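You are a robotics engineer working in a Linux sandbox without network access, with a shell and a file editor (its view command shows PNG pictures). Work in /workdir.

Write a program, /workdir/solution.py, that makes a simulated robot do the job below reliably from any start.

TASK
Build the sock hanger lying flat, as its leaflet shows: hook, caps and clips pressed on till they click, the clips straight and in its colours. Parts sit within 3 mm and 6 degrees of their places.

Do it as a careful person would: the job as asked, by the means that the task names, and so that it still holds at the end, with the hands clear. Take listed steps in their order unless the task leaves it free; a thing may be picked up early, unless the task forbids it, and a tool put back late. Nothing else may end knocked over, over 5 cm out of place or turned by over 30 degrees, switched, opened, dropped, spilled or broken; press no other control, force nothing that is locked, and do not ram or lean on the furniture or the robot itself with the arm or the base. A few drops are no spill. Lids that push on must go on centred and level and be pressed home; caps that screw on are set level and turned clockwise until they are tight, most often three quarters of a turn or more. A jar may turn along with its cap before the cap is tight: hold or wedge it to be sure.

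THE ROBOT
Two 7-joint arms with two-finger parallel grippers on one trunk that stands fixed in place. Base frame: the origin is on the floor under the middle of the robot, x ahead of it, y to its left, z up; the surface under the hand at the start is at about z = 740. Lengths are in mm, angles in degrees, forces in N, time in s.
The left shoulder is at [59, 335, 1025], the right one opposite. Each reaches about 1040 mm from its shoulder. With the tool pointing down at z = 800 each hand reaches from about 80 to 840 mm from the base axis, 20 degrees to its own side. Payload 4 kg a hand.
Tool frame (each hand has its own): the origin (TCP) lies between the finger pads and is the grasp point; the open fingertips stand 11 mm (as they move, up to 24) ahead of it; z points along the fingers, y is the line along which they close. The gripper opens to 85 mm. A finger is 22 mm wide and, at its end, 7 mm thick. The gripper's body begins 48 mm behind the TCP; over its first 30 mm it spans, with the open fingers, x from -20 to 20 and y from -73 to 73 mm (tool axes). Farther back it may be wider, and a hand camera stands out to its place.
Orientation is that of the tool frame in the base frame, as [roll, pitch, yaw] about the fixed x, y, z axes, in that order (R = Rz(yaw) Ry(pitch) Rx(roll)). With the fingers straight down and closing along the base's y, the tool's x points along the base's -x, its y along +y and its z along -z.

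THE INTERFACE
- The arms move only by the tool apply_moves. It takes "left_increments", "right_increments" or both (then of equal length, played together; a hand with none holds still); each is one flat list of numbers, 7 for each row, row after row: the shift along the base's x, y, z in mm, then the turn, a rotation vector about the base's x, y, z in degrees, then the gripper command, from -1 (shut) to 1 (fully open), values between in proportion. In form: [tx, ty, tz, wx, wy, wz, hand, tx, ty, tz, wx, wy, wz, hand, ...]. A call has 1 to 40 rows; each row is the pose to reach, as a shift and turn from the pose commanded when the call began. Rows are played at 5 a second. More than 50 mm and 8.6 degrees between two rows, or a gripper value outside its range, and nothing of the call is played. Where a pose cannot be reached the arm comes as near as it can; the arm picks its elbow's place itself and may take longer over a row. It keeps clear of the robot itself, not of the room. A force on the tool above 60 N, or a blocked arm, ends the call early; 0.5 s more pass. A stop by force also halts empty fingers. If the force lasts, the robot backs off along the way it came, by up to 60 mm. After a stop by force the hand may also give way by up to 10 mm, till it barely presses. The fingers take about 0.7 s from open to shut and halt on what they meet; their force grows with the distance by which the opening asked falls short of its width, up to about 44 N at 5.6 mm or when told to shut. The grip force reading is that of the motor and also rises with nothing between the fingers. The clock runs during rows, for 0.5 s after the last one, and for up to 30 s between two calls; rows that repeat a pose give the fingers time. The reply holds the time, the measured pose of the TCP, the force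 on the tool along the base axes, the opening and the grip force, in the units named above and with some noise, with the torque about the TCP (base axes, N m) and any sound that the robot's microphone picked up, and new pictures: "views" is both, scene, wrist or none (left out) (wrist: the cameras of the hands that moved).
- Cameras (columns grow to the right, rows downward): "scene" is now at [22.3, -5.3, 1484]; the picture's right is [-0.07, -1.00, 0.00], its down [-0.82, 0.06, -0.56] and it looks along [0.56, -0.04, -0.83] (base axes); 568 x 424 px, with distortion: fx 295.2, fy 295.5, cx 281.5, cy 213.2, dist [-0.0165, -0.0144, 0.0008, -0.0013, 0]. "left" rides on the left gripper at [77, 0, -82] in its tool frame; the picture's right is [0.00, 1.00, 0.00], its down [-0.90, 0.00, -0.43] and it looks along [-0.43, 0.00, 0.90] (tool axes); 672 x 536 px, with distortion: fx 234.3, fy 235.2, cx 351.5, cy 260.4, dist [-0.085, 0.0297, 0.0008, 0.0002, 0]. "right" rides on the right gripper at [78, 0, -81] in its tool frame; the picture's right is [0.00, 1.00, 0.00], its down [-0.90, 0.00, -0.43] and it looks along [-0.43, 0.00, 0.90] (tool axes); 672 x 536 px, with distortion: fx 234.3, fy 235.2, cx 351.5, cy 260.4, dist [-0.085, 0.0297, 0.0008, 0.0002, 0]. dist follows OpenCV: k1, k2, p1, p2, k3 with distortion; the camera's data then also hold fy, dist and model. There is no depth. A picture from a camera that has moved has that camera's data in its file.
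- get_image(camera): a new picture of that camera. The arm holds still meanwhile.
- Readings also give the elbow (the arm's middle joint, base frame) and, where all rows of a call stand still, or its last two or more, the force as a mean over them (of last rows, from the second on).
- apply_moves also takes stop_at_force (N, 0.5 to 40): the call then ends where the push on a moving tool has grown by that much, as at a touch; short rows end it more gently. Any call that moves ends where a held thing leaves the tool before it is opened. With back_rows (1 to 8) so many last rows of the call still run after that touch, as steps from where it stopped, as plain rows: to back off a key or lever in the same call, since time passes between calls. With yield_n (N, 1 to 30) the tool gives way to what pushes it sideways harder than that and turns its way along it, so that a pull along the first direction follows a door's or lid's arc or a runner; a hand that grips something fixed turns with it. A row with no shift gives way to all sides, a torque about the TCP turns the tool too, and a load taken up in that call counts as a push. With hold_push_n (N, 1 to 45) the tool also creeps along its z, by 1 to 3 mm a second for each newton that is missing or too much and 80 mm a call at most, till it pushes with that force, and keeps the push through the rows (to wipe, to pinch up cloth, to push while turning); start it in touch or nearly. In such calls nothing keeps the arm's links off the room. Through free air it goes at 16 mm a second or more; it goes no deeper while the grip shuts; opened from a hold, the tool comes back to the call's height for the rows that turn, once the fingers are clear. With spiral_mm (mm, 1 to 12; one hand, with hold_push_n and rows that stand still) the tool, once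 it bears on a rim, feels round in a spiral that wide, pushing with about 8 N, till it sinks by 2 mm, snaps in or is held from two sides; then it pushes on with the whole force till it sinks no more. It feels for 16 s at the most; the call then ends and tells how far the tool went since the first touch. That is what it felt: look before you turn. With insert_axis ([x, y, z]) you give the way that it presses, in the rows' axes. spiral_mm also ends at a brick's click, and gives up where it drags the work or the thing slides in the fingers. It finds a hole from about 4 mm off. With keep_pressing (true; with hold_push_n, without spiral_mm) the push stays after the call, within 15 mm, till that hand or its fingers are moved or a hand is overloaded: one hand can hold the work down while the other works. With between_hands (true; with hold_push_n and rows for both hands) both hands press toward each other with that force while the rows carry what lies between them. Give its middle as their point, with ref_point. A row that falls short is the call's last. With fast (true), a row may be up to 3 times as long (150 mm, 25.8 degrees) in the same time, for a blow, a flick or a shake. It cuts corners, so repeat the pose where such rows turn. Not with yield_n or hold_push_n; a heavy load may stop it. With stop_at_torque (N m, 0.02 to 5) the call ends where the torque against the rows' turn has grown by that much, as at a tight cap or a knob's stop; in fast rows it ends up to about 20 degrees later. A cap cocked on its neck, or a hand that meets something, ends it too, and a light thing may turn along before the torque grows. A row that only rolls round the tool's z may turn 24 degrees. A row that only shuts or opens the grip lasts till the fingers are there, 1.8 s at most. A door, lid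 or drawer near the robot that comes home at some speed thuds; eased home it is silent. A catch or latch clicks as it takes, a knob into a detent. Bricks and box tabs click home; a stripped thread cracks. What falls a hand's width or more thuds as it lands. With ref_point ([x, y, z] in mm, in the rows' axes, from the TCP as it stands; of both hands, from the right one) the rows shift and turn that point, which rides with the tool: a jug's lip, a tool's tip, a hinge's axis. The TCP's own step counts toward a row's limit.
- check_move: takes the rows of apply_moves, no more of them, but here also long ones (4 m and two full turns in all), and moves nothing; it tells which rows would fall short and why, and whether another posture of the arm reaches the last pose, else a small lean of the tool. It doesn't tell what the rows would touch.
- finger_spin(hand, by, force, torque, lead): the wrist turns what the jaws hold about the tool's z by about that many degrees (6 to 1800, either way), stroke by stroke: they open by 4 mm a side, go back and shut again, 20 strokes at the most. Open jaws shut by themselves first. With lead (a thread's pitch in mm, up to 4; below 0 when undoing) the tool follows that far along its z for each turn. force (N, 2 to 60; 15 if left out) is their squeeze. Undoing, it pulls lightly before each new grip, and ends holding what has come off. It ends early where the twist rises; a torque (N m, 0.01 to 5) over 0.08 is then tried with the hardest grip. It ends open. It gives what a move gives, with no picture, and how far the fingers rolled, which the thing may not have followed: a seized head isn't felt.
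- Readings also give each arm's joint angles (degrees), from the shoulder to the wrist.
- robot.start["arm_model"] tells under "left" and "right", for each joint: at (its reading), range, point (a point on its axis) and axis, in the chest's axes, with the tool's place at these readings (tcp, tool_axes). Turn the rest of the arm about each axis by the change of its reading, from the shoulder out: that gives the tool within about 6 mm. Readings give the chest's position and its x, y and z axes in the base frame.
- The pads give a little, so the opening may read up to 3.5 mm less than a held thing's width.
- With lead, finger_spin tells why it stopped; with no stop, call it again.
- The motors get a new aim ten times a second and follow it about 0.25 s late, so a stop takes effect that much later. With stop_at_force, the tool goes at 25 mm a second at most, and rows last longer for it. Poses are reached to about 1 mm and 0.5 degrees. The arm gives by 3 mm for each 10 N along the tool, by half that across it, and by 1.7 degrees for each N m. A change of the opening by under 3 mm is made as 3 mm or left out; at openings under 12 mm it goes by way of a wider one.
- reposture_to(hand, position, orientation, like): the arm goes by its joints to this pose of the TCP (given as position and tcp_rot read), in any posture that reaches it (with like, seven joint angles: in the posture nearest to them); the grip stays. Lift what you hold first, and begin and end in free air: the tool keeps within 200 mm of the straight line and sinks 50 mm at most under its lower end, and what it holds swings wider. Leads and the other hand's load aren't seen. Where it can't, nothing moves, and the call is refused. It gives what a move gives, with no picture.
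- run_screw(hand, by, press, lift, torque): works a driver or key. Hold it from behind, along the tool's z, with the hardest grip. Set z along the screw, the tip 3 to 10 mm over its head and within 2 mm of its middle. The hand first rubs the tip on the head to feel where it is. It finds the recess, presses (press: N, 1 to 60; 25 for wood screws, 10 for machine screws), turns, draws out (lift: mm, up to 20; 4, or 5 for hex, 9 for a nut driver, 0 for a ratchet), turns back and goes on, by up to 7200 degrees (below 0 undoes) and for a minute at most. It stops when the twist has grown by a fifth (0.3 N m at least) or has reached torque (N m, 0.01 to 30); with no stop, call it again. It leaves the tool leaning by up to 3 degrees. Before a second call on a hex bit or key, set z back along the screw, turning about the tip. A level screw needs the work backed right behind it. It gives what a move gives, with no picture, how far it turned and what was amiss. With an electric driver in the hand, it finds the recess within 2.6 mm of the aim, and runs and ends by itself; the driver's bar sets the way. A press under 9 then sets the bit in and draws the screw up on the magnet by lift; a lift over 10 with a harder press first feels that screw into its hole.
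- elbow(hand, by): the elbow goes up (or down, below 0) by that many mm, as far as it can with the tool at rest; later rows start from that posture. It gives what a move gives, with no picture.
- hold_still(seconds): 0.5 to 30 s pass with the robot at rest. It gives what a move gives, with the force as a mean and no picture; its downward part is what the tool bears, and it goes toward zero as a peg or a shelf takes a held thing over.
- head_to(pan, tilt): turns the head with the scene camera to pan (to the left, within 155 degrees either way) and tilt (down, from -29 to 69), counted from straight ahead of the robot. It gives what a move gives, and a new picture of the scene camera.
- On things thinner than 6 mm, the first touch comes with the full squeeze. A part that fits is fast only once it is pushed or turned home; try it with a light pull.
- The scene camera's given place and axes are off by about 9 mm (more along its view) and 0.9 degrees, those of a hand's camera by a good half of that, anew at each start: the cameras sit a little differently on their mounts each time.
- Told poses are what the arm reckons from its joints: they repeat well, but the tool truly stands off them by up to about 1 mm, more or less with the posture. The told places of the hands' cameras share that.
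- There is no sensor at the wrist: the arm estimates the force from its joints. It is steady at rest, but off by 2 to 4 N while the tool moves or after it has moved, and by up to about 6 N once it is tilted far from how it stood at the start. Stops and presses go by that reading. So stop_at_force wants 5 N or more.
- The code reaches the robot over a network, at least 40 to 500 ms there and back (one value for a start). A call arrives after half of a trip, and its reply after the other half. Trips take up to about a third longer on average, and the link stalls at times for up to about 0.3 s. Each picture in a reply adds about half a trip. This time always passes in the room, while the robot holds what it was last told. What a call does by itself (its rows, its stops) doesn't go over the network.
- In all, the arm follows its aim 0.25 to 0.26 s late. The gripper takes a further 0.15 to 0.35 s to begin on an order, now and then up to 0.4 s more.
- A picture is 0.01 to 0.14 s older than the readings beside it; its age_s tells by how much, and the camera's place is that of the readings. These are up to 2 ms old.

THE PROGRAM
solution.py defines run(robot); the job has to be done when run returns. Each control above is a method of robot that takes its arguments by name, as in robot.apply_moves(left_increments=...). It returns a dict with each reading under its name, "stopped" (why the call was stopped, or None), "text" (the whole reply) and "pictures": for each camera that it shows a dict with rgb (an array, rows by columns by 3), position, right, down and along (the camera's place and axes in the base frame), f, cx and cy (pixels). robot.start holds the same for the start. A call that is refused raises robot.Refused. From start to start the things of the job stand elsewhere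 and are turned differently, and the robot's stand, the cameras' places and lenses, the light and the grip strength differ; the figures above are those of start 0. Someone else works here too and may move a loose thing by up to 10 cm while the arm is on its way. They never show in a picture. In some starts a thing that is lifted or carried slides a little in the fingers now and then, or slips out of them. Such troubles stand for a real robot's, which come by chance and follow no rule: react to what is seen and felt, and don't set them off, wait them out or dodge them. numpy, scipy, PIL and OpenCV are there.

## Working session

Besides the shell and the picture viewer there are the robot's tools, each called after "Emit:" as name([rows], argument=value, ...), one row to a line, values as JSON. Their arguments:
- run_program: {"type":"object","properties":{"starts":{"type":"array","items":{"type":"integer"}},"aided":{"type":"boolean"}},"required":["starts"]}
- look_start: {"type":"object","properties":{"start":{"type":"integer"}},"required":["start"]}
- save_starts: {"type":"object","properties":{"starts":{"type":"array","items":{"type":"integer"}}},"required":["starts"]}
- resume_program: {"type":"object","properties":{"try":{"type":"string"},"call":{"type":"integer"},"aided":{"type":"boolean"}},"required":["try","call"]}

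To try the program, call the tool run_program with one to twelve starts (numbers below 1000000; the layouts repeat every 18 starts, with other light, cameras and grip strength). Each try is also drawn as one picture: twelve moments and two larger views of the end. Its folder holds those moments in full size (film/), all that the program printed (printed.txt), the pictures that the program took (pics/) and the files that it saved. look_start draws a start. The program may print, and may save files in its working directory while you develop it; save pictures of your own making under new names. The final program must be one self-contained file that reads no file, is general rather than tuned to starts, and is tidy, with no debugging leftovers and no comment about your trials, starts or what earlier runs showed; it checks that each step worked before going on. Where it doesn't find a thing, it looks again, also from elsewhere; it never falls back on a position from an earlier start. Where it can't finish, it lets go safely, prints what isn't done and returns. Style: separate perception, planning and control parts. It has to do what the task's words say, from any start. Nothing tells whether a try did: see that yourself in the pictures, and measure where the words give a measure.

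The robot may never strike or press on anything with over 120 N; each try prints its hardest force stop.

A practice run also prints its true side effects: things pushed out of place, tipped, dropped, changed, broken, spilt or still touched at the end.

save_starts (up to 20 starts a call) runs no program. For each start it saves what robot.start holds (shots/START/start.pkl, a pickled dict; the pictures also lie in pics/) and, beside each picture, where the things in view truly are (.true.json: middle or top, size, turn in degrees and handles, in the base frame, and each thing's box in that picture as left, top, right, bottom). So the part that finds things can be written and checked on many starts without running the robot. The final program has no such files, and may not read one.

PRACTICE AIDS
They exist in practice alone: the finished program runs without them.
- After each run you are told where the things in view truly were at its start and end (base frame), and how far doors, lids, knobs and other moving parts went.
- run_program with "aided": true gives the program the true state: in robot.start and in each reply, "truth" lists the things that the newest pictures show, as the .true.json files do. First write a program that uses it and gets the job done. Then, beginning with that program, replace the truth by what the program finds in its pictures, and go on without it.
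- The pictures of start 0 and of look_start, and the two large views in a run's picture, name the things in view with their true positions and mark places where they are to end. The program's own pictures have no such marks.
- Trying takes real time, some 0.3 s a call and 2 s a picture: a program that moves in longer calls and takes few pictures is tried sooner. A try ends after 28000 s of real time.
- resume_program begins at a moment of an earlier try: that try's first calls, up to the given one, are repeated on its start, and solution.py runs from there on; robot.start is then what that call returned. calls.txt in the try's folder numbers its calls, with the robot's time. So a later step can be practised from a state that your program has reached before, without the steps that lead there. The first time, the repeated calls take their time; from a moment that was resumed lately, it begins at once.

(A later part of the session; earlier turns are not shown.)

```bash
cd /workdir && cat src/60_arm.py src/62_scout.py
```

```text
# ======================================================================================
# Control: one arm
# ======================================================================================

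PRESS_FORCES, TOUCH_FORCE, LET_UP_FORCE = (32, 45), 8, 2


class Arm:
    """Moves one arm, and keeps track of what it reads and holds."""

    def __init__(self, robot, side):
        self.robot, self.side, self.camera = robot, side, Camera()
        self.kinematics = Kinematics(robot.start, side)
        self.reach = Reach(self.kinematics, side)
        self.clicked, self.grasp = False, None
        self.read(robot.start)
        self.aim, self.opening = self.pose, FULL_OPENING

    def read(self, reply):
        self.pose = shift(*reply[self.side + '_position'])
        self.pose[:3, :3] = Rotation.from_euler('xyz', reply[self.side + '_tcp_rot'], degrees=True).as_matrix()
        self.joints = np.array(reply[self.side + '_joint angles'], float)
        self.width = reply[self.side + '_width']
        self.clicked |= any(sound in str(reply.get('heard')) for sound in ('snap', 'click'))

    @property
    def held(self):
        """The part in the fingers, where it is now."""
        return self.grasp and replace(self.grasp.part, pose=self.pose @ self.grasp.grip)

    def look(self):
        return View(self.robot.get_image(camera=self.side)['pictures'][self.side], self.camera, self.pose, self.width)

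    def play(self, poses, **options):
        """Plays poses as rows. Returns why the arm stopped early, or None."""
        grip = float(np.clip(2 * self.opening / FULL_OPENING - 1, -1, 1))
        stopped = None
        while poses and not stopped:
            rows = []
            for pose in poses[:40]:
                twist = rotation_vector(pose @ inverse(self.aim))
                if rows and np.linalg.norm(twist) > 165:
                    break
                rows.append([*(pose[:3, 3] - self.aim[:3, 3]), *twist, grip])
            reply = self.robot.apply_moves(**{self.side + '_increments': np.ravel(rows).tolist()}, **options)
            self.read(reply)
            self.aim, poses = poses[len(rows) - 1], poses[len(rows):]
            stopped = reply['stopped'] or ('out of reach' if 'out of reach' in reply['text'] else None)
        # The next rows count from here, which makes up for the arm's steady lag but not for its scatter.
        self.aim = self.pose if stopped or 'hold_push_n' in options else halfway(self.aim, self.pose)
        return stopped

    def rows(self, goals, row_shift=ROW_SHIFT):
        """Poses through the goals; the arm dwells at each, so that it cuts no corner."""
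        poses, joints = [self.aim], self.joints
        for goal in goals:
            leg = self.kinematics.path(joints, poses[-1], goal, row_shift)
            poses += leg + [goal] * (1 if goal is goals[-1] else 2)
            for pose in leg if goal is not goals[-1] else ():
                followed = self.kinematics.follow(joints, pose)
                joints = joints if followed is None else followed
        return poses[1:]

    def move(self, *goals, row_shift=ROW_SHIFT):
        """Goes straight through the goals in free air."""
        stopped = self.play(self.rows(goals, row_shift))
        if stopped:
            raise Trouble(f'the {self.side} arm was stopped: {stopped}')

    def try_going(self, *goals, then=()):
        """Goes to the goals by a way that leaves the arm able to go on. Returns whether there is one."""
        load = apply(self.grasp.grip, HULLS[self.grasp.part.kind][::4]) if self.grasp else np.zeros((0, 3))
        route = self.reach.route(self.joints, list(goals), list(then), load)
        for posture, leg in route or ():
            if posture is not None:
                angles = Rotation.from_matrix(self.pose[:3, :3]).as_euler('xyz', degrees=True)
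                self.read(self.robot.reposture_to(hand=self.side, position=self.pose[:3, 3].tolist(),
                                                  orientation=angles.tolist(), like=posture.tolist()))
                self.aim = self.pose
            self.move(*leg)
        return route is not None

    def go(self, *goals, then=()):
        if not self.try_going(*goals, then=then):
            raise Trouble(f'the {self.side} arm finds no way')

    def raised(self, pose, level):
        """A pose, lifted till the hand and its load are clear of all that lies on the board."""
        points = hand_points(0, FULL_OPENING)
        if self.grasp:
            points = np.vstack([points, apply(self.grasp.grip, HULLS[self.grasp.part.kind])])
        return shift(z=max(0.0, level + CARRY_HEIGHT - apply(pose, points)[:, 2].min())) @ pose

    def set_opening(self, opening):
        self.opening = opening
        self.play([self.aim])

    def settle(self, goal):
        """Goes to a near pose, and once more from a little higher if it wasn't reached closely."""
        self.move(goal, row_shift=12)
        if distance(self.pose, goal) > 0.6:
            self.move(shift(z=4) @ goal, goal)

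    def lower(self, goal, row_shift):
        """Goes toward a goal till something is touched. Returns how far above the goal the hand stays."""
        stopped = self.play(self.rows([goal], row_shift), stop_at_force=TOUCH_FORCE)
        if stopped and 'force' not in stopped:
            raise Trouble(f'the {self.side} arm was stopped: {stopped}')
        return self.pose[2, 3] - goal[2, 3]

    def press(self, point):
        """Pushes straight down at a point that the hand is touching, harder till it clicks, and lets up.

        The arm bends aside under the load, so it is led against that bend: else it would drag the work along.
        """
        travel, twist = self.kinematics.give(self.joints, point - place_of(self.pose))
        axis, load = travel / np.linalg.norm(travel), TOUCH_FORCE / 2
        for force in (*PRESS_FORCES, LET_UP_FORCE):
            if self.clicked and force > load:
                continue
            turns = np.outer(np.minimum(np.arange(1, 9) / 4, 1), twist * (force - load) / -axis[2])
            poses = [turned_about(self.aim, place_of(self.aim), vector) for vector in turns]
            if self.play(poses, hold_push_n=force, insert_axis=axis.tolist()):
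                return
            load = force


class Arms:
    """The two arms: one works while the other is parked."""

    def __init__(self, robot):
        self.both = {side: Arm(robot, side) for side in SIDES}
        self.working = self.both['right']

    def __iter__(self):
        """The working arm, then the other."""
        return iter(sorted(self.both.values(), key=lambda arm: arm is not self.working))

    def set_room(self, **changes):
        for arm in self:
            arm.reach.set_room(**changes)

    def park(self):
        self.working.go(self.working.reach.parking)

    def use(self, side):
        if side != self.working.side:
            self.park()
            self.working = self.both[side]
        return self.working


# ======================================================================================
# Control: taking the cameras to where they see what is needed
# ======================================================================================

INSPECTION_STOPS = np.array([[85, 0, 0], [-40, 85, 0], [-40, -85, 0], [-125, -85, 0], [-125, 85, 0]])  # frame's axes


class Scout:
    """Builds up the scene and keeps it up to date."""

    def __init__(self, arms):
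        self.arms, self.scene, self.searches = arms, None, 0

    def view_of(self, point, gap, yaws=(0,), pitch=12.0, roll=0.0, ray=-27.0):
        """A picture of a point by the working hand, or None if it can't get there."""
        arm = self.arms.working
        arm.opening = FULL_OPENING
        for yaw in yaws:
            for pose in arm.reach.viewpoints(np.asarray(point, float), gap, yaw, pitch, roll, ray):
                if arm.try_going(arm.raised(pose, self.scene.level)):
                    return arm.look()
        return None

    def view_by_either(self, *arguments, **options):
        for arm in self.arms:
            self.arms.use(arm.side)
            view = self.view_of(*arguments, **options)
            if view:
                return view
        return None

    def find_workplace(self):
        for ahead, pitch in ((380, 20), (420, 35), (400, 5)):
            views = []
            for arm in self.arms:
                arm.go(shift(ahead, 280 * arm.reach.outward, 1000) @ tool_axes(0, pitch))
                views.append(arm.look())
            board = find_board(views)
            if board is None:
                continue
            for view in views:
                view.camera.cast = measure_cast(view, board)
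            frame = find_rail(views, board, 'frame', 'white')
            if frame is not None:
                return Scene(board, 40.0, frame)
        raise Trouble('the board with the frame is nowhere to be seen')

    def survey(self, side):
        """Looks over one half of the table, and learns from the frame how that hand's camera sits."""
        scene, arm = self.scene, self.arms.use(side)
        outward, first_mount = arm.reach.outward, arm.camera.mount
        for _ in range(3):
            views = [self.view_of(apply(scene.board, [ahead, 280 * outward, 0]), 330, pitch=pitch, ray=-pitch)
                     for ahead, pitch in ((-30, 0), (70, 15))]
            views += [self.view_of(apply(scene.frame.pose, [25, 0, 10]), gap, [yaw * outward], 10, roll * outward, -10)
                      for gap, yaw, roll in ((250, -70, 0), (250, 60, 0), (220, 0, -25), (160, 0, 0), (300, 0, 0))]
            views = [view for view in views if view]
            frame, found = calibrate(views, scene.frame.pose)
            if found > 0.8:
                arm.camera.calibrated = True
                scene.frame.pose = frame
                return views
            arm.camera.mount = first_mount
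            frame = find_rail(views[-1:], scene.board, 'frame', 'white')
            scene.frame.pose = scene.frame.pose if frame is None else frame
        raise Trouble(f"the {side} camera's pictures of the frame don't agree")

    def read_leaflet(self):
        """Finds the leaflet and reads the clips' colours from it."""
        scene = self.scene
        for aside in (0, -120, 120):
            view = self.view_of(apply(scene.board, [190, aside, 0]), 260, pitch=18, ray=0)
            scene.leaflet = view and find_leaflet(view, scene.board)
            if scene.leaflet is None:
                continue
            self.arms.set_room(leaflet=scene.leaflet, leaflet_width=LEAFLET_WIDTH + 20)
            scene.observe(view, apply(scene.board, [190, aside, 0]), 250)
            plan = apply(scene.leaflet, on_leaflet(PLAN_MIDDLE, 30.0))
            for arm, gap in itertools.product(self.arms, (180, 160, 200)):
                self.arms.use(arm.side)
                view = self.view_of(plan, gap, [heading(scene.leaflet)], pitch=20, ray=5)
                leaflet = view and find_leaflet(view, scene.board)
                colours = leaflet is not None and read_colours(view, leaflet)
                if colours:
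                    return colours
        raise Trouble("the leaflet can't be read")

    def explore(self):
        """Finds the board, the leaflet and the parts."""
        scene = self.scene = self.find_workplace()
        self.arms.set_room(middle=scene.board[1, 3], half_width=TABLE_WIDTH / 2 - 10,
                           leaflet=scene.board @ shift(BOARD_DEPTH / 2 + 40, 0, -BOARD_THICKNESS))
        for arm, other in itertools.permutations(self.arms):
            arm.reach.set_room(other_hand=place_of(other.reach.parking) + [30, 0, 0])
        views, levels = [], []
        for side in SIDES:
            views += self.survey(side)
            levels.append(scene.frame.pose[2, 3] + FACE_SEEMS_LOWER)
        scene.board = level_fit(views, BOARD, 'wood', at_height(scene.board, np.mean(levels)), [10, 5, 3])[0]
        scene.rim = find_rim(views, scene.board)
        scene.frame.pose = at_height(scene.frame.pose, scene.level)
        scene.steps = building_steps(*self.read_leaflet())
        for view in views:
            height = view.pose[2, 3] - scene.level
            if height > 270:
                scene.observe(view, place_of(view.pose), 0.95 * height)
        scene.fresh = []

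    def look_around(self, point, gap, radius, yaw=0.0):
        """Brings what is known around a point up to date. Returns the picture, or None."""
        view = self.view_of(point, gap, yaw + np.array([0, 45, -45, 90, -90, 180]))
        if view:
            self.scene.observe(view, point, radius)
        return view

    def look_at(self, part, yaw):
        if part is self.scene.frame:
            self.review()
            self.scene.fresh = [part]
        elif not self.look_around(part.middle, 290 if part.kind == 'bar' else 185, 110, yaw):
            raise Trouble(f"the {part.name} can't be seen")

    def review(self):
        """Looks at the whole work from above."""
        scene = self.scene
        middle = apply(scene.frame.pose, [-40, 0, 0])
        for gap, yaw in ((290, 0), (350, 30), (350, -30)):
            view = self.view_by_either(middle, gap, [yaw, yaw + 45, yaw - 45], pitch=10, ray=-18)
            if view and scene.locate_work(view):
                scene.observe(view, middle, 240)
                return
        raise Trouble("the work can't be found")

    def search(self, first_stops, is_enough):
        """Goes over the table, each time from elsewhere, till enough is known. Returns whether it is."""
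        self.searches += 1
        stops = [apply(self.scene.board, [x, y, 0]) for y in (0, 220, 440, -220, -440) for x in (-120, 20, 170)]
        for point in first_stops + stops:
            self.arms.use(nearer_side(point))
            self.look_around(point, 250 - 25 * (self.searches % 3), 170, yaw=40 * (self.searches % 3 - 1))
            if is_enough():
                return True
        return False

    def inspect(self):
        """Looks closely at the built hanger. Returns how each part lies in its place: None if it isn't seen there."""
        scene, errors, shears = self.scene, {}, []
        stops = apply(scene.frame.pose, INSPECTION_STOPS)
        nearest = {slot: np.argmin(np.linalg.norm(stops - apply(scene.place(slot), MIDDLES[slot.kind]), axis=1))
                   for slot in scene.slots if slot.kind not in FACES}
        for number, stop in enumerate(stops):
            view = self.view_by_either(stop, 200, heading(scene.frame.pose) + np.array([0, 30, -30]), ray=-12)
            slots = [slot for slot in nearest if nearest[slot] == number]
            found = {rail.kind: scene.track(view, rail) if view else 0.0 for rail in (scene.frame, scene.bar)}
            if min(found[slot.base] for slot in slots) < 0.5:
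                raise Trouble('the work has moved')
            if min(found.values()) > 0.7 and any(slot.kind == 'link' for slot in slots):
                shears.append(inverse(scene.place(scene.slot_of('bar'))) @ scene.bar.pose)
            errors.update({slot: scene.seat_error(view, slot) for slot in slots})
        errors[scene.slot_of('bar')] = halfway(shears[0], shears[-1]) if shears else None
        return errors
```

```bash
cd /workdir && cat src/64_handler.py src/70_job.py
```

```text
# ======================================================================================
# Control: handling the parts
# ======================================================================================

PIN_DEPTH = 8.0  # how far a part goes down its pin


class Handler:
    """Picks parts up, lays them down, mounts and straightens them with the working arm."""

    def __init__(self, arms, scene):
        self.arms, self.scene = arms, scene

    @property
    def arm(self):
        return self.arms.working

    def rise(self):
        self.arm.move(self.arm.raised(self.arm.pose, self.scene.level), row_shift=15)

    def check_load(self, view):
        """Sees how the held part really lies in the fingers. Returns whether that is plain."""
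        arm = self.arm
        if not arm.grasp.holds(arm.width):
            raise Trouble(f'the {arm.held.name} has slipped out of the fingers')
        part = find_held(view, arm.held)
        if part.score > 0.45:
            arm.grasp.grip = inverse(arm.pose) @ part.pose
        return part.score > 0.45

    def pick(self, grasp):
        arm, part, level = self.arm, grasp.part, self.scene.level
        above = shift(z=24) @ grasp.tool
        arm.opening = grasp.opening
        arm.go(arm.raised(above, level), above, then=[grasp.tool])
        if arm.lower(grasp.tool, 4) > 2:
            raise Trouble(f'the fingers met something at the {part.name}')
        arm.set_opening(0)
        if not grasp.holds(arm.width) or arm.width > grasp.opening - 2:
            raise Trouble(f'the fingers missed the {part.name}')
        missed_by = inverse(grasp.tool) @ arm.pose
        grasp.grip = shift(0, missed_by[1, 3], 0) @ inverse(missed_by) @ grasp.grip
        arm.grasp = grasp
        self.scene.take(part)
        arm.move(shift(z=8) @ arm.pose, arm.raised(arm.pose, level), row_shift=20)

    def let_go(self):
        """Opens the fingers a little, and draws them back and up."""
        arm = self.arm
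        arm.set_opening(arm.width + RELEASE_GAP)
        arm.grasp = None
        back = arm.pose @ shift(z=-22) if arm.pose[2, 2] > -0.85 else shift(z=14) @ arm.pose
        arm.move(back, arm.raised(back, self.scene.level), row_shift=15)

    def lay_down(self, target):
        """Carries the held part to a pose on the board and lets it go there."""
        arm, scene, part = self.arm, self.scene, self.arm.grasp.part
        tool = target @ inverse(arm.grasp.grip)
        arm.go(arm.raised(tool, scene.level), then=[tool])
        view = arm.look()
        self.check_load(view)
        part.pose = arm.held.pose
        scene.observe(view, apply(target, MIDDLES[part.kind]), 100, arm.held)
        if scene.obstacles(part).space(apply(target, CLOUDS[part.kind])).min() < 3:
            raise Trouble(f'something lies where the {part.name} was to go')
        tool = let_go_at(arm.grasp, target, scene.level) @ inverse(arm.grasp.grip)
        arm.move(shift(z=22) @ tool)
        arm.lower(tool, 4)
        part.pose, part.rest = landing(arm.held, arm.grasp.tips, scene.level)
        part.doubted = False
        scene.loose.append(part)
        scene.fresh, scene.passed_on = [], part
        self.let_go()

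    def thread(self, start, goal, tries):
        """Lowers an eye from just above its pin to well down it. Returns whether it went on."""
        arm, search = self.arm, PinSearch()
        for _ in range(tries):
            offset = shift(*search.next_offset())
            arm.settle(offset @ start)
            if arm.lower(offset @ goal, 1.5) < 0.62 * (start[2, 3] - goal[2, 3] - 3):
                return True
            search.missed(place_of(arm.pose) - place_of(start))
            arm.move(shift(z=start[2, 3] - arm.pose[2, 3] + 1) @ arm.pose)
        return False

    def thread_link(self, slot, tries):
        """Tilts the link onto the bar's pin first, then draws the bar along till the frame's pin fits too."""
        arm, scene = self.arm, self.scene
        seat, tool = scene.place(slot), inverse(arm.grasp.grip)
        pin = apply(scene.bar.pose, [0, slot.seat[1, 3], END_PIN_TOP])
        tilted = turn(z=heading(seat)) @ turn(y=-5) @ shift(RAIL_SPACING / 2)
        start, goal = (shift(*pin + height * UP) @ tilted @ tool for height in (3, -5.5))
        arm.move(shift(z=6) @ start, row_shift=20)
        if not self.thread(start, goal, tries):
            return False
        pin = apply(seat, [-RAIL_SPACING / 2, 0, pin[2] - seat[2, 3] - 5.5])
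        if not self.thread(shift(*pin) @ tilted @ tool, shift(z=0.5) @ seat @ tool, 2 * tries):
            return False
        arm.lower(at_height(arm.pose, (seat @ tool)[2, 3]), 1.5)
        return True

    def bring_onto_pin(self, slot):
        """Holds the part beside its pin, sees where both are, and threads it."""
        arm, scene = self.arm, self.scene
        rails = [scene.frame, scene.bar] if slot.kind == 'link' else [scene.rail(slot.base)]
        for tries in (3, 5, 8):
            hover = hover_pose(slot, scene.place(slot)) @ inverse(arm.grasp.grip)
            arm.go(arm.raised(hover, scene.level), hover, then=[scene.place(slot) @ inverse(arm.grasp.grip)])
            view = arm.look()
            if not self.check_load(view):
                raise Trouble(f'the part for {slot.name} is held badly')
            if min([scene.track(view, rail, arm.held) for rail in rails]) < 0.5:
                raise Trouble('the work has moved')
            seat = scene.place(slot) @ inverse(arm.grasp.grip)
            lowest = shift(z=4 if slot.kind == 'hook' else 0) @ seat
            if headroom(scene.obstacles(None), lowest, hand_points(arm.width, arm.width + RELEASE_GAP, -1)) < 0:
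                raise Trouble(f'the fingers have no room at {slot.name}')
            if slot.kind == 'link':
                done = self.thread_link(slot, tries)
            else:
                arm.move(at_height(seat, hover[2, 3]), row_shift=20)
                done = self.thread(shift(z=PIN_DEPTH + 3) @ seat, seat, tries)
            if done:
                return
            self.rise()
        raise Trouble(f"the pin for {slot.name} wasn't found")

    def look_at_seat(self, slot):
        """How the part under the hand lies in its place, or None if it isn't seen there."""
        self.arm.set_opening(FULL_OPENING)
        view = self.arm.look()
        if self.scene.track(view, self.scene.rail(slot.base)) < 0.5:
            raise Trouble('the work has moved')
        return self.scene.seat_error(view, slot)

    def hover_over(self, slot, holds):
        """Brings either hand over a part. Returns the first of the holds that it can take from there."""
        scene = self.scene
        for arm, hold in itertools.product(self.arms, holds):
            tool = scene.place(slot) @ hold.tool
            if arm.reach.allows(tool, 30) and headroom(scene.relief([p for p in scene.loose if p.slot is not slot]),
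                                                       tool, hand_points(0, hold.opening, 1)) > 0:
                if self.arms.use(arm.side).try_going(arm.raised(tool, scene.level), then=[tool]):
                    return hold
        raise Trouble(f'neither hand gets at {slot.name}')

    def press_with_fingertips(self, slot):
        """Presses a part that sits on its pin with the shut fingertips."""
        hold = self.hover_over(slot, pressing_holds(slot.kind))
        error, arm = self.look_at_seat(slot), self.arm
        if error is None or np.hypot(*error[:2, 3]) > 3:
            raise Trouble(f"the part for {slot.name} isn't on its pin")
        place = self.scene.place(slot) @ turn(z=heading(error))
        arm.clicked = False
        arm.set_opening(0)
        arm.settle(shift(z=12) @ place @ hold.tool)
        if arm.lower(shift(z=-3) @ place @ hold.tool, 1.5) < 7:
            arm.press(apply(place, hold.point))

    def straighten(self, slot, askew):
        """Turns a mounted part straight by shutting the fingers on it where it should lie."""
        hold = self.hover_over(slot, squaring_holds(slot.kind, askew))
        self.look_at_seat(slot)
        arm, tool = self.arm, self.scene.place(slot) @ hold.tool
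        arm.set_opening(hold.opening)
        arm.settle(shift(z=18) @ tool)
        if arm.lower(tool, 3) > 2:
            raise Trouble(f'the fingers met something at {slot.name}')
        arm.set_opening(0)
        self.let_go()

    def mount(self, slot):
        """Brings the held part onto its pin, presses it home and checks it."""
        arm, scene, part = self.arm, self.scene, self.arm.grasp.part
        arm.clicked = False
        self.bring_onto_pin(slot)
        if slot.kind in ('cap', 'clip'):
            arm.lower(at_height(arm.pose, (scene.place(slot) @ inverse(arm.grasp.grip))[2, 3] - 2), 1.5)
            arm.press((place_of(scene.place(slot)) + place_of(arm.pose)) / 2)
        part.pose, part.slot = scene.place(slot), slot
        scene.loose.append(part)
        if arm.clicked:
            scene.fill(slot, part)
        self.let_go()
        if slot.kind == 'link':
            error = self.look_at_seat(slot)
            if error is None or np.hypot(*error[:2, 3]) > 3.5 or abs(heading(error)) > 4:
                raise Trouble(f"{slot.name} doesn't lie on its pins")
            return scene.fill(slot, part)
        if not slot.filled:
            self.press_with_fingertips(slot)
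            if not self.arm.clicked:
                raise Trouble(f"{slot.name} didn't click")
            scene.fill(slot, part)
            self.rise()
        error = self.look_at_seat(slot)
        if error is not None and abs(heading(error)) > 2 * STRAIGHT:
            self.straighten(slot, heading(error))

    def free_hand(self):
        """After trouble: lifts the hand clear, and finds out whether it still holds its part."""
        arm, scene = self.arm, self.scene
        if arm.grasp:
            arm.set_opening(0)
        if arm.grasp and not arm.grasp.holds(arm.width):
            scene.loose += [scene.frame] * (arm.grasp.part is scene.frame)
            arm.grasp = None
        if not arm.grasp and arm.opening == 0 and arm.width > 2:
            arm.set_opening(arm.width + RELEASE_GAP)
        self.rise()

    def withdraw(self):
        """Sets down whatever is held and takes the hand away."""
        arm = self.arm
        if arm.grasp:
            underside = apply(arm.held.pose, HULLS[arm.held.kind])[:, 2].min()
            arm.lower(shift(z=self.scene.level - BOARD_THICKNESS - underside) @ arm.pose, 4)
            self.let_go()
        self.rise()
        self.arms.park()


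# ======================================================================================
# Control: the job
# ======================================================================================

MOST_TROUBLES, MOST_STEPS, MOST_INSPECTIONS = 25, 400, 5


class Builder:
    """Looks, plans and acts, one part at a time, till the hanger is built."""

    def __init__(self, robot, arms, scout):
        self.refusal, self.arms, self.scout, self.scene = robot.Refused, arms, scout, scout.scene
        self.planner = Planner(self.scene, {arm.side: arm.reach for arm in arms})
        self.handler = Handler(arms, self.scene)
        self.part = None  # the one being dealt with
        self.errors, self.inspections = None, 0  # how the parts of the built hanger lay when last seen

    def search(self, slots):
        names = {f'{slot.colour} {slot.kind}' for slot in slots}
        known = [part for part in self.scene.loose if part.name in names]
        for part in known:
            part.failures += 1
        if not self.scout.search([part.middle for part in known],
                                 lambda: self.planner.next_plan(slots, self.arms.working.side)):
            raise Trouble(f'no {" or ".join(sorted(names))} can be found and taken')

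    def advance(self, slots):
        """Takes one step toward filling the slots."""
        scene, planner = self.scene, self.planner
        for part in scene.loose:
            if part.kind == slots[0].kind and part.kind in FACES and planner.in_place(part):
                self.part = part
                return scene.fill(slots[0], part) if part in scene.fresh else self.scout.look_at(part, part.yaw + 90)
        plan = planner.next_plan(slots, self.arms.working.side)
        if plan is None:
            return self.search(slots)
        self.part = plan.grasp.part
        if plan.side != self.arms.working.side or self.part not in scene.fresh:
            self.arms.use(plan.side)
            return self.scout.look_at(self.part, heading(plan.grasp.tool @ DOWN))
        self.handler.pick(plan.grasp)
        return self.handler.mount(plan.slot) if plan.slot else self.handler.lay_down(plan.target)

    def touch_up(self):
        """Inspects the built hanger and straightens what needs it. Returns whether nothing more is to be done."""
        self.errors = self.scout.inspect()
        self.inspections += 1
        crooked = self.planner.crooked(self.errors, self.inspections)
        if self.inspections >= MOST_INSPECTIONS:
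            return True
        for slot, askew in crooked:
            self.handler.straighten(slot, askew)
        return not crooked

    def recover(self):
        """After trouble: lays down what is held, and looks again at all that may have changed."""
        scene, arm = self.scene, self.arms.working
        below = np.r_[arm.pose[:2, 3], scene.level]
        self.handler.free_hand()
        if arm.grasp:
            self.handler.lay_down(self.planner.resting_place(arm.grasp, arm.side))
        self.scout.review()
        self.scout.look_around(below, 230, 170)
        scene.fresh = []

    def step(self):
        """Does the next thing. Returns whether the job is finished."""
        self.part = None
        for rail in self.planner.strayed_rails():
            self.scene.loosen(rail)
        slots = self.scene.next_slots()
        if not slots:
            return self.touch_up()
        self.advance(slots)
        return False

    def build(self):
        troubles, disturbed = 0, False
        for _ in range(MOST_STEPS):
            try:
                if disturbed:
                    self.recover()
                    disturbed = False
                if self.step():
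                    return
            except (Trouble, self.refusal) as trouble:
                troubles, disturbed = troubles + 1, True
                print(f'Trouble: {trouble}')
                if troubles > MOST_TROUBLES:
                    raise Trouble('too much went wrong') from trouble
                if self.part:
                    self.part.failures += 1
                    self.part.doubted = bool(self.arms.working.grasp) or self.part.failures > 1
                    self.part = None
        raise Trouble('the job makes no headway')

    def undone(self):
        if self.scene.next_slots():
            return [slot.name for slot in self.scene.slots if not slot.filled]
        if self.errors is None:
            return ['the final check']
        return [f'the straight seat of {slot.name}' for slot, error in self.errors.items() if not sits_well(error)]


def run(robot):
    arms = Arms(robot)
    scout = Scout(arms)
    try:
        scout.explore()
    except (Trouble, robot.Refused) as trouble:
        print(f'Stopped: {trouble}\nNot done: the whole hanger')
        return
    builder = Builder(robot, arms, scout)
    for stage in (builder.build, builder.handler.withdraw):
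        try:
            stage()
        except (Trouble, robot.Refused) as trouble:
            print(f'Stopped: {trouble}')
    undone = builder.undone()
    print('Not done: ' + ', '.join(undone) if undone else 'The sock hanger is built.')
```

```bash
cd /workdir && cat src/26_find.py src/30_scene.py
```

```text
# ======================================================================================
# Perception: the parts
# ======================================================================================

class Relief:
    """The height of the table, the board and some parts, on a 1 mm grid."""
    CORNER, SIZE = np.array([100, -900]), (1000, 1800)

    def __init__(self, board, rim, parts=()):
        self.board, self.rim = board, rim
        self.heights = np.full(self.SIZE, board[2, 3] - BOARD_THICKNESS, np.float32)
        solids = [apply(board, box(-BOARD_DEPTH / 2, BOARD_DEPTH / 2, -BOARD_WIDTH / 2, BOARD_WIDTH / 2, 0, 0)[0])]
        solids += [apply(part.pose, solid) for part in parts for solid in SHAPES[part.kind]]
        for solid in sorted(solids, key=lambda solid: solid[:, 2].max()):
            corners = np.round((solid[:, :2] - self.CORNER)[:, ::-1] * 16).astype(np.int32)
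            cv2.fillConvexPoly(self.heights, cv2.convexHull(corners), float(solid[:, 2].max()), cv2.LINE_8, 4)

    def look_up(self, grid, points):
        index = np.clip(np.round(points[..., :2] - self.CORNER).astype(int), 0, np.array(self.SIZE) - 1)
        return grid[index[..., 0], index[..., 1]]

    def at(self, points):
        return self.look_up(self.heights, points)

    @cached_property
    def spaces(self):
        level = self.board[2, 3]
        bare = (np.abs(self.heights - level) < 0.01) | (np.abs(self.heights - level + BOARD_THICKNESS) < 0.01)
        return cv2.distanceTransform(np.uint8(bare), cv2.DIST_L2, 3)

    def space(self, points):
        """The level distance to the nearest part."""
        return self.look_up(self.spaces, points)

    def on_board(self, points, margin=0.0):
        x, y, _ = np.moveaxis(np.abs(apply(inverse(self.board), points)), -1, 0)
        return (x < BOARD_DEPTH / 2 - margin) & (y < BOARD_WIDTH / 2 - margin)

    def on_table(self, points):
        x, y, _ = np.moveaxis(apply(inverse(self.board), points), -1, 0)
        return (-self.rim < x + BOARD_DEPTH / 2) & (x < BOARD_DEPTH / 2 + 200) & (abs(y) < TABLE_WIDTH / 2 - 25)

    def settle(self, kind, rest, x, y, yaw):
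        """The pose in which a part comes to lie lowest with its middle over x, y."""
        pose = lying(kind, rest, x, y, yaw, 0.0)
        middle, points = apply(pose, MIDDLES[kind]), apply(pose, CLOUDS[kind])
        under = self.at(points)
        if np.ptp(under) == 0:
            return shift(z=under[0]) @ pose
        slopes = np.linspace(-0.45, 0.45, 31)
        slopes = np.array(list(itertools.product(slopes, slopes)), np.float32)
        bearing = points[:, 2] < points[:, 2].min() + 11
        arms = np.float32(apply(turn(z=-yaw), points - middle)[bearing, :2])
        lifts = (np.float32(under - points[:, 2])[bearing] - slopes @ arms.T).max(1)
        best = np.argmin(lifts + np.linalg.norm(slopes, axis=1))
        tilt = apply(turn(z=yaw), np.degrees(np.arctan([slopes[best, 1], -slopes[best, 0], 0])))
        return shift(z=lifts[best]) @ turned_about(pose, middle, tilt)


def refit(view, relief, part, reaches, hidden=None):
    """The part as it lies according to this view, scored by its outline and its colour."""
    colour, pose, found = part.colour, part.pose, 0.0
    for reach in reaches:
        pivot = shift(*apply(pose, MIDDLES[part.kind]))
        spin = 0 if part.kind == 'cap' and part.rest != 1 else 15
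        pose, found = fit([(view, SHAPES[part.kind], colour, hidden)], pose, pivot, [8, 8, 0, 0, 0, spin], [reach])
        if reach > 2:
            part = replace(part, pose=pose)
            pose = relief.settle(part.kind, part.rest, *part.middle[:2], part.yaw)
    inside = view.mask(SHAPES[part.kind], pose)
    clear = view.clear > 0 if hidden is None else (view.clear > 0) & ~hidden
    if (inside & clear).sum() < 0.3 * inside.sum() + 10:
        return replace(part, pose=pose, score=0.0)
    if colour == 'black':
        return replace(part, pose=pose, score=found)
    if colour == 'grey':
        clear &= view.remembered('board', lambda: grown(view.mask(BOARD, relief.board), -3))
    filled, spilt = (view.matte(colour)[area & clear] for area in (inside, grown(inside, 6) & ~inside))
    return replace(part, pose=pose, score=(found + (filled.sum() + 16) / (len(filled) + 20)) / 2
                   - spilt.sum() / (len(spilt) + 20))


def best_fit(view, relief, guesses, hidden=None):
    """The one of several guesses at a part that matches the view best."""
    guesses = sorted((refit(view, relief, guess, [8, 5], hidden) for guess in guesses), key=lambda part: -part.score)
    guesses = [refit(view, relief, guess, [3, 2, 2], hidden) for guess in guesses[:4]]
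    return max(guesses, key=lambda part: part.score + (0.04 if part.rest == 0 else 0))


def patches(mask, least):
    """The pixels of each patch in a mask."""
    count, labels, stats, _ = cv2.connectedComponentsWithStats(mask.astype(np.uint8))
    return [np.argwhere(labels == i)[:, ::-1] for i in range(1, count) if stats[i, cv2.CC_STAT_AREA] >= least]


def find_coloured(view, relief, colour, wanted, hidden):
    """The clips, or the hook and the bar, at the places that are wanted."""
    level, parts = relief.board[2, 3] + 6, []
    mask = (view.matte(colour) > 0.5) & (view.clear > 0) & ~hidden
    queue = patches(grown(grown(mask, 1), -1), 60)
    while queue:
        pixels = queue.pop()
        points = view.on_level(pixels[::3], level)
        centre, sides, _ = cv2.minAreaRect(np.float32(points[:, :2]))
        centre, length = np.r_[centre, level], max(sides)
        if not 45 < length < 420 or not relief.on_table(centre) or not wanted(points).any():
            continue
        kind = 'clip' if colour != 'teal' else 'bar' if length > 150 else 'hook'
        image = np.full(mask.shape, -1, np.float32)
        image[pixels[:, 1], pixels[:, 0]] = 1
        grid = TopView(centre, [length / 2 + 25] * 2, 4 if kind == 'bar' else 2)
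        evidence, seen = grid.lay(view, image)
        guesses, yaws = [], np.arange(0, 360, 3 if kind == 'bar' else 8)
        for rest in range(len(RESTS[kind])):
            flat = lying(kind, rest, 0, 0, 0, 0)
            if rest == 0 or kind == 'hook':
                axis = grid.search(evidence * seen, SHAPES[kind], flat, yaws, 8)[0][2]
            for yaw in (axis,) if kind == 'hook' else (axis, axis + 180):
                place = grid.search(evidence * seen, SHAPES[kind], flat, yaw + yaws[:5] - yaws[2], 8)[0]
                guesses.append(Part(kind, colour, relief.settle(kind, rest, *place), rest))
        part = best_fit(view, relief, guesses, hidden)
        if part.score > 0.35:
            parts.append(part)
            queue += patches((image > 0) & ~grown(view.mask(SHAPES[kind], part.pose), 3), max(60, len(pixels) // 4))
    return parts


def edge_field(image):
    """The doubled direction of the edges as complex numbers, whose length nears 1 for plain edges."""
    slopes = [cv2.Sobel(image, cv2.CV_32F, *order, scale=0.125) for order in ((0, 1), (1, 0))]
    doubled = ((slopes[0] + 1j * slopes[1]) ** 2).sum(2)
    return doubled / (np.abs(doubled) + 0.025 ** 2)


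def roundness(edges, step, radii):
    """How well the edges around each point follow circles of these radii."""
    half = int(max(radii) / step) + 2
    offsets = step * (np.arange(-half, half + 1)[:, None] + 1j * np.arange(-half, half + 1))
    kernel = sum(np.exp(-0.5 * ((np.abs(offsets) - radius) / step) ** 2) / radius for radius in radii)
    kernel = kernel * np.exp(2j * np.angle(offsets)) * (offsets != 0) / kernel.sum()
    return sum(cv2.filter2D(np.float32(part(edges)), -1, np.float32(part(kernel))) for part in (np.real, np.imag))


def plain_edges(view, relief, hidden):
    """A grid under the camera, and on it the edges that no coloured part accounts for."""
    camera = place_of(view.pose)
    height = camera[2] - relief.board[2, 3]
    grid = TopView(camera - (height - 2) * UP, [1.1 * height + 60] * 2, max(1.0, height / 240))
    logs, seen = grid.lay(view, view.logs)
    seen &= grid.lay(view, np.uint8(grown(view.matte('coloured') > 0.5, 4) | hidden))[0] == 0
    seen &= grown(relief.on_table(grid.points - 11 * UP), -4)
    x, y, _ = np.moveaxis(np.abs(apply(inverse(relief.board), grid.points)), -1, 0)
    seen &= np.abs(np.maximum(x - BOARD_DEPTH / 2, y - BOARD_WIDTH / 2)) > 2 + grid.step
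    return grid, edge_field(logs) * seen


def find_links(view, relief, wanted, hidden):
    """The grey links. They hardly differ from the table, so they are found by the run of their edges."""
    grid, edges = plain_edges(view, relief, hidden)
    layers = np.dstack([edges.real, edges.imag, roundness(edges, grid.step, (3.4, 9)),
                        grid.lay(view, view.matte('wood'))[0]]).astype(np.float32)

    def ahead(image, along, across=0.0):
        return np.roll(image, (round(along / grid.step), round(across / grid.step)), (0, 1))

    best, best_yaw = np.zeros(edges.shape, np.float32), np.zeros(edges.shape)
    for yaw in range(0, 180, 3):
        real, imaginary, eyes, wood = cv2.split(rotated(layers, -yaw))
        lines = -np.cos(np.radians(2 * yaw)) * real - np.sin(np.radians(2 * yaw)) * imaginary
        lines = cv2.dilate(cv2.blur(np.float32(lines), (1, int(90 / grid.step))), np.ones((1, 3)))
        lines -= 0.8 * np.maximum(np.maximum(ahead(lines, 100), ahead(lines, -100)), 0)
        eyes = cv2.dilate(eyes, np.ones((3, 3)))
        scores = (np.minimum(ahead(lines, 0, 6), ahead(lines, 0, -6)) + np.minimum(ahead(eyes, 48), ahead(eyes, -48))
                  - cv2.blur(wood, (3, int(90 / grid.step))))
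        scores = rotated(scores, yaw)
        best_yaw[scores > best] = yaw
        best = np.maximum(best, scores)
    best *= wanted(grid.points) & relief.on_table(grid.points)
    links = []
    while best.max() > 0.65 and len(links) < 2:
        index = np.unravel_index(np.argmax(best), best.shape)
        (x, y, _), yaw = grid.points[index], best_yaw[index]
        left = np.array([-np.sin(np.radians(yaw)), np.cos(np.radians(yaw))])
        guesses = [Part('link', 'grey', relief.settle('link', rest, *((x, y) + aside * left), yaw), rest)
                   for rest, aside in ((0, 0), (1, 0), (1, -4), (2, 0), (2, 4))]
        plain = relief.on_board(apply(guesses[0].pose, HULLS['link'])).all()
        links.append(best_fit(view, relief, guesses if plain else guesses[:1], hidden))
        best[np.linalg.norm(grid.points - grid.points[index], axis=2) < 45] = 0
    return links


def hole_depth(view, pose):
    """How much darker the middle of a cap's upper face is than its rim: plain where the cap is upside down."""
    top = apply(pose, MIDDLES['cap']) + 6 * UP
    angles = np.radians(np.arange(0, 360, 15))
    circle = np.c_[np.cos(angles), np.sin(angles), 0 * angles]
    light = sample(view.logs.mean(2), view.pixels(top + np.array([2.2, 3.0, 5.0, 6.0])[:, None, None] * circle))
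    return float(np.median(light[2:].mean(0) - light[:2].min(0)))


def find_caps(view, relief, wanted, hidden):
    """The black caps, as dark spots of their size."""
    grid, edges = plain_edges(view, relief, hidden)
    light = grid.lay(view, view.logs[..., 0])[0]
    size = int(25 / grid.step) | 1
    closed = cv2.morphologyEx(cv2.GaussianBlur(light, (0, 0), 1), cv2.MORPH_CLOSE, np.ones((size, size)))
    dark = cv2.GaussianBlur(closed - light, (0, 0), 4 / grid.step)
    scores = np.minimum(dark, 0.6) + cv2.GaussianBlur(roundness(edges, grid.step, (7.5, 9, 10.5)), (0, 0), 1)
    scores *= wanted(grid.points) & relief.on_table(grid.points)
    caps = []
    for _ in range(6):
        if scores.max() < 0.8:
            break
        index = np.unravel_index(np.argmax(scores), scores.shape)
        x, y, _ = view.on_level(view.pixels(grid.points[index]), relief.at(grid.points[index]) + 6)[0]
        guesses = [Part('cap', 'black', lying('cap', rest, x, y, yaw, relief.at(np.array([x, y]))), rest)
                   for rest, yaw in [(0, 0), (2, 0)] + [(1, yaw) for yaw in range(0, 360, 30)]]
        cap = best_fit(view, relief, guesses, hidden)
        if cap.rest != 1:
            cap = refit(view, relief, guesses[int(hole_depth(view, cap.pose) > 0.45)], [5, 3, 2], hidden)
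        if cap.score > 0.65 and view.matte('coloured')[view.mask(SHAPES['cap'], cap.pose)].mean() < 0.15:
            caps.append(cap)
        scores[np.linalg.norm(grid.points - grid.points[index], axis=2) < 16] = 0
    return caps


def find_held(view, part):
    """A part as it really lies between the fingers, given how it should."""
    pivot = view.tool @ shift(z=finger_reach(view.width) - 4)
    target, best = (view, SHAPES[part.kind], part.colour, None), None
    spread = [3, 0.5, 1, 0, 0, 0] if part.kind == 'cap' else [3, 0.5, 1, 0.5, 3, 2]
    for slid in (0, -6, 6):
        start = pivot @ shift(slid) @ inverse(pivot) @ part.pose
        pose, found = fit([target], start, pivot, spread, [8, 5, 3, 2, 2])
        if best is None or found > best.score + 0.1:
            best = replace(part, pose=pose, score=found)
        if best.score > 0.7:
            break
    return best


# ======================================================================================
# Perception: what is known of the scene
# ======================================================================================

class Scene:
    """Where the board, the leaflet, the loose parts and the growing hanger are."""

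    def __init__(self, board, rim, frame):
        self.board, self.rim, self.leaflet = board, rim, None
        self.frame, self.bar = Part('frame', 'white', frame), None
        self.loose, self.steps = [self.frame], []
        self.fresh = []  # the loose parts that the last picture showed closely
        self.passed_on = None  # the part that was laid down last

    @property
    def level(self):
        return self.board[2, 3]

    @property
    def slots(self):
        return [slot for step in self.steps for slot in step]

    def missing(self, kind):
        return [slot for slot in self.slots if slot.kind == kind and not slot.filled]

    def lacks(self, kind):
        return not self.steps or bool(self.missing(kind))

    def next_slots(self):
        """The empty slots of the first step that isn't finished."""
        return next((empty for step in self.steps if (empty := [slot for slot in step if not slot.filled])), [])

    @property
    def linked(self):
        return len(self.missing('link')) < len(END_PINS)

    def slot_of(self, kind):
        return next(slot for slot in self.slots if slot.kind == kind)

    def rail(self, kind):
        return {'frame': self.frame, 'bar': self.bar}.get(kind)

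    def place(self, slot):
        return (self.board if slot.base == 'board' else self.rail(slot.base).pose) @ slot.seat

    def built(self):
        return [self.rail(slot.kind) or Part(slot.kind, slot.colour, self.place(slot))
                for slot in self.slots if slot.filled]

    def planned(self):
        """The parts of the finished hanger."""
        poses, parts = {'board': self.board}, []
        for slot in self.slots:
            settled = slot.kind == 'frame' and slot.filled
            poses[slot.kind] = self.frame.pose if settled else poses[slot.base] @ slot.seat
            parts.append(Part(slot.kind, slot.colour, poses[slot.kind]))
        return parts

    def relief(self, parts):
        return Relief(self.board, self.rim, parts)

    def others(self, part):
        return self.built() + [other for other in self.loose if other is not part]

    def obstacles(self, part, more=()):
        """The relief among which a part is handled; what sits on the frame goes along with that."""
        riders = [] if part is self.frame else self.built()
        return self.relief([*riders, *more, *(other for other in self.loose if other is not part)])

    def fill(self, slot, part):
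        slot.filled = True
        if slot.kind == 'bar':
            self.bar = part
        if part in self.loose:
            self.loose.remove(part)

    def loosen(self, rail):
        """Counts the frame or the bar among the loose parts again."""
        self.slot_of(rail.kind).filled, self.bar = False, None if rail is self.bar else self.bar
        self.loose.append(rail)

    def take(self, part):
        self.loose.remove(part)
        self.fresh = []
        part.handled, part.slot = part.handled + 1, None

    def observe(self, view, focus, radius, held=None):
        """Brings the loose parts around a point up to date."""
        def wanted(points):
            return np.linalg.norm((points - focus)[..., :2], axis=-1) < radius

        known = self.built() + ([held] if held else [])
        relief, found = self.relief(self.built()), []
        hidden = grown(view.mask(LEAFLET_STAND, self.leaflet), 6)
        for colour in CLIP_COLOURS + (('teal',) if self.lacks('bar') else ()):
            alike = [part for part in known if part.colour == colour]
            found += find_coloured(view, relief, colour, wanted, hidden | view.silhouette(alike))
        hidden |= view.silhouette(known + found + [self.frame] + [part for part in self.loose if not wanted(part.middle)])
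        for kind, find in (('link', find_links), ('cap', find_caps)):
            if self.lacks(kind):
                found += find(view, relief, wanted, hidden)
                hidden |= view.silhouette(found)
        self.merge(view, focus, [part for part in found if view.share(part) > 0.8])

    def merge(self, view, focus, found):
        self.fresh = []
        for old in [part for part in self.loose if part is not self.frame]:
            near = [new for new in found if new.name == old.name and np.linalg.norm(new.middle - old.middle) < 30]
            close = np.linalg.norm((old.middle - focus)[:2]) < 50
            if near:
                new = min(near, key=lambda new: np.linalg.norm(new.middle - old.middle))
                found.remove(new)
                if old.kind == 'cap' and old.handled and old.rest == new.rest == 1 and abs(wrap(new.yaw - old.yaw)) > 90:
                    new.pose = turned_about(new.pose, new.middle, 180 * UP)  # its two ends look alike from the side
                old.pose, old.rest, old.score = new.pose, new.rest, new.score
                self.fresh += [old] * bool(close)
            elif close and view.share(old) > 0.8:
                self.loose.remove(old)
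        self.loose += found

    def track(self, view, rail, held=None):
        """Follows the frame or the bar as it shifts a little. Returns how well it was seen."""
        load = view.silhouette([held] if held else [], 3)
        hidden = load | view.silhouette([part for part in self.others(rail) if part is not rail], 3)
        targets = [(view, FACES[rail.kind], FACE_COLOURS[rail.kind], hidden)]
        linked = [slot.seat[1, 3] for slot in self.slots if slot.kind == 'link' and slot.filled]
        for slot in self.slots:
            if slot.kind == 'cap' and slot.base == rail.kind and slot.seat[1, 3] in linked:
                shape, colour = (SHAPES['cap'], 'black') if slot.filled else (BARE_PIN, rail.colour)
                targets.append((view, [apply(slot.seat, solid) for solid in shape], colour, load))
        below = apply(inverse(rail.pose), place_of(view.pose))[1]
        pose, found = fit(targets, rail.pose, rail.pose @ shift(0, below), [3, 3, 1, 0, 0, 1.5], [8, 5, 3, 2, 2])
        if found > 0.5:
            rail.pose = at_height(pose, self.level)
        return found

    def seat_error(self, view, slot):
        """How a mounted part lies in the axes of its place, or None if it isn't seen there."""
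        place = self.place(slot)
        spread, best = [1.5, 1.5, 0, 0, 0, 0 if slot.kind == 'cap' else 6], (0.4, None)
        for askew in (0, -7, 7, -16, 16) if slot.kind in ('hook', 'clip') else (0,):
            pose, found = fit([(view, SHAPES[slot.kind], slot.colour, None)], place @ turn(z=askew), place, spread,
                              [8, 5, 3, 2, 2])
            if found > best[0]:
                best = found + 0.05, inverse(place) @ pose
            if found > 0.65:
                break
        return best[1]

    def locate_work(self, view):
        """Finds the frame and the bar anew in a view from high up. Returns whether they were found."""
        if self.track(view, self.frame) < 0.7:
            pose = find_rail([view], self.board, 'frame', 'white')
            if pose is None:
                return False
            self.frame.pose = pose
        if self.bar and self.track(view, self.bar) < 0.7:
            if not self.linked:
                self.loosen(self.bar)
            else:
                pose = find_rail([view], self.board, 'bar', 'teal', heading(self.frame.pose) + np.arange(-30, 31, 2))
                self.bar.pose = self.bar.pose if pose is None else pose
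        return all(self.track(view, rail) > 0.6 for rail in (self.frame, self.bar) if rail)
```

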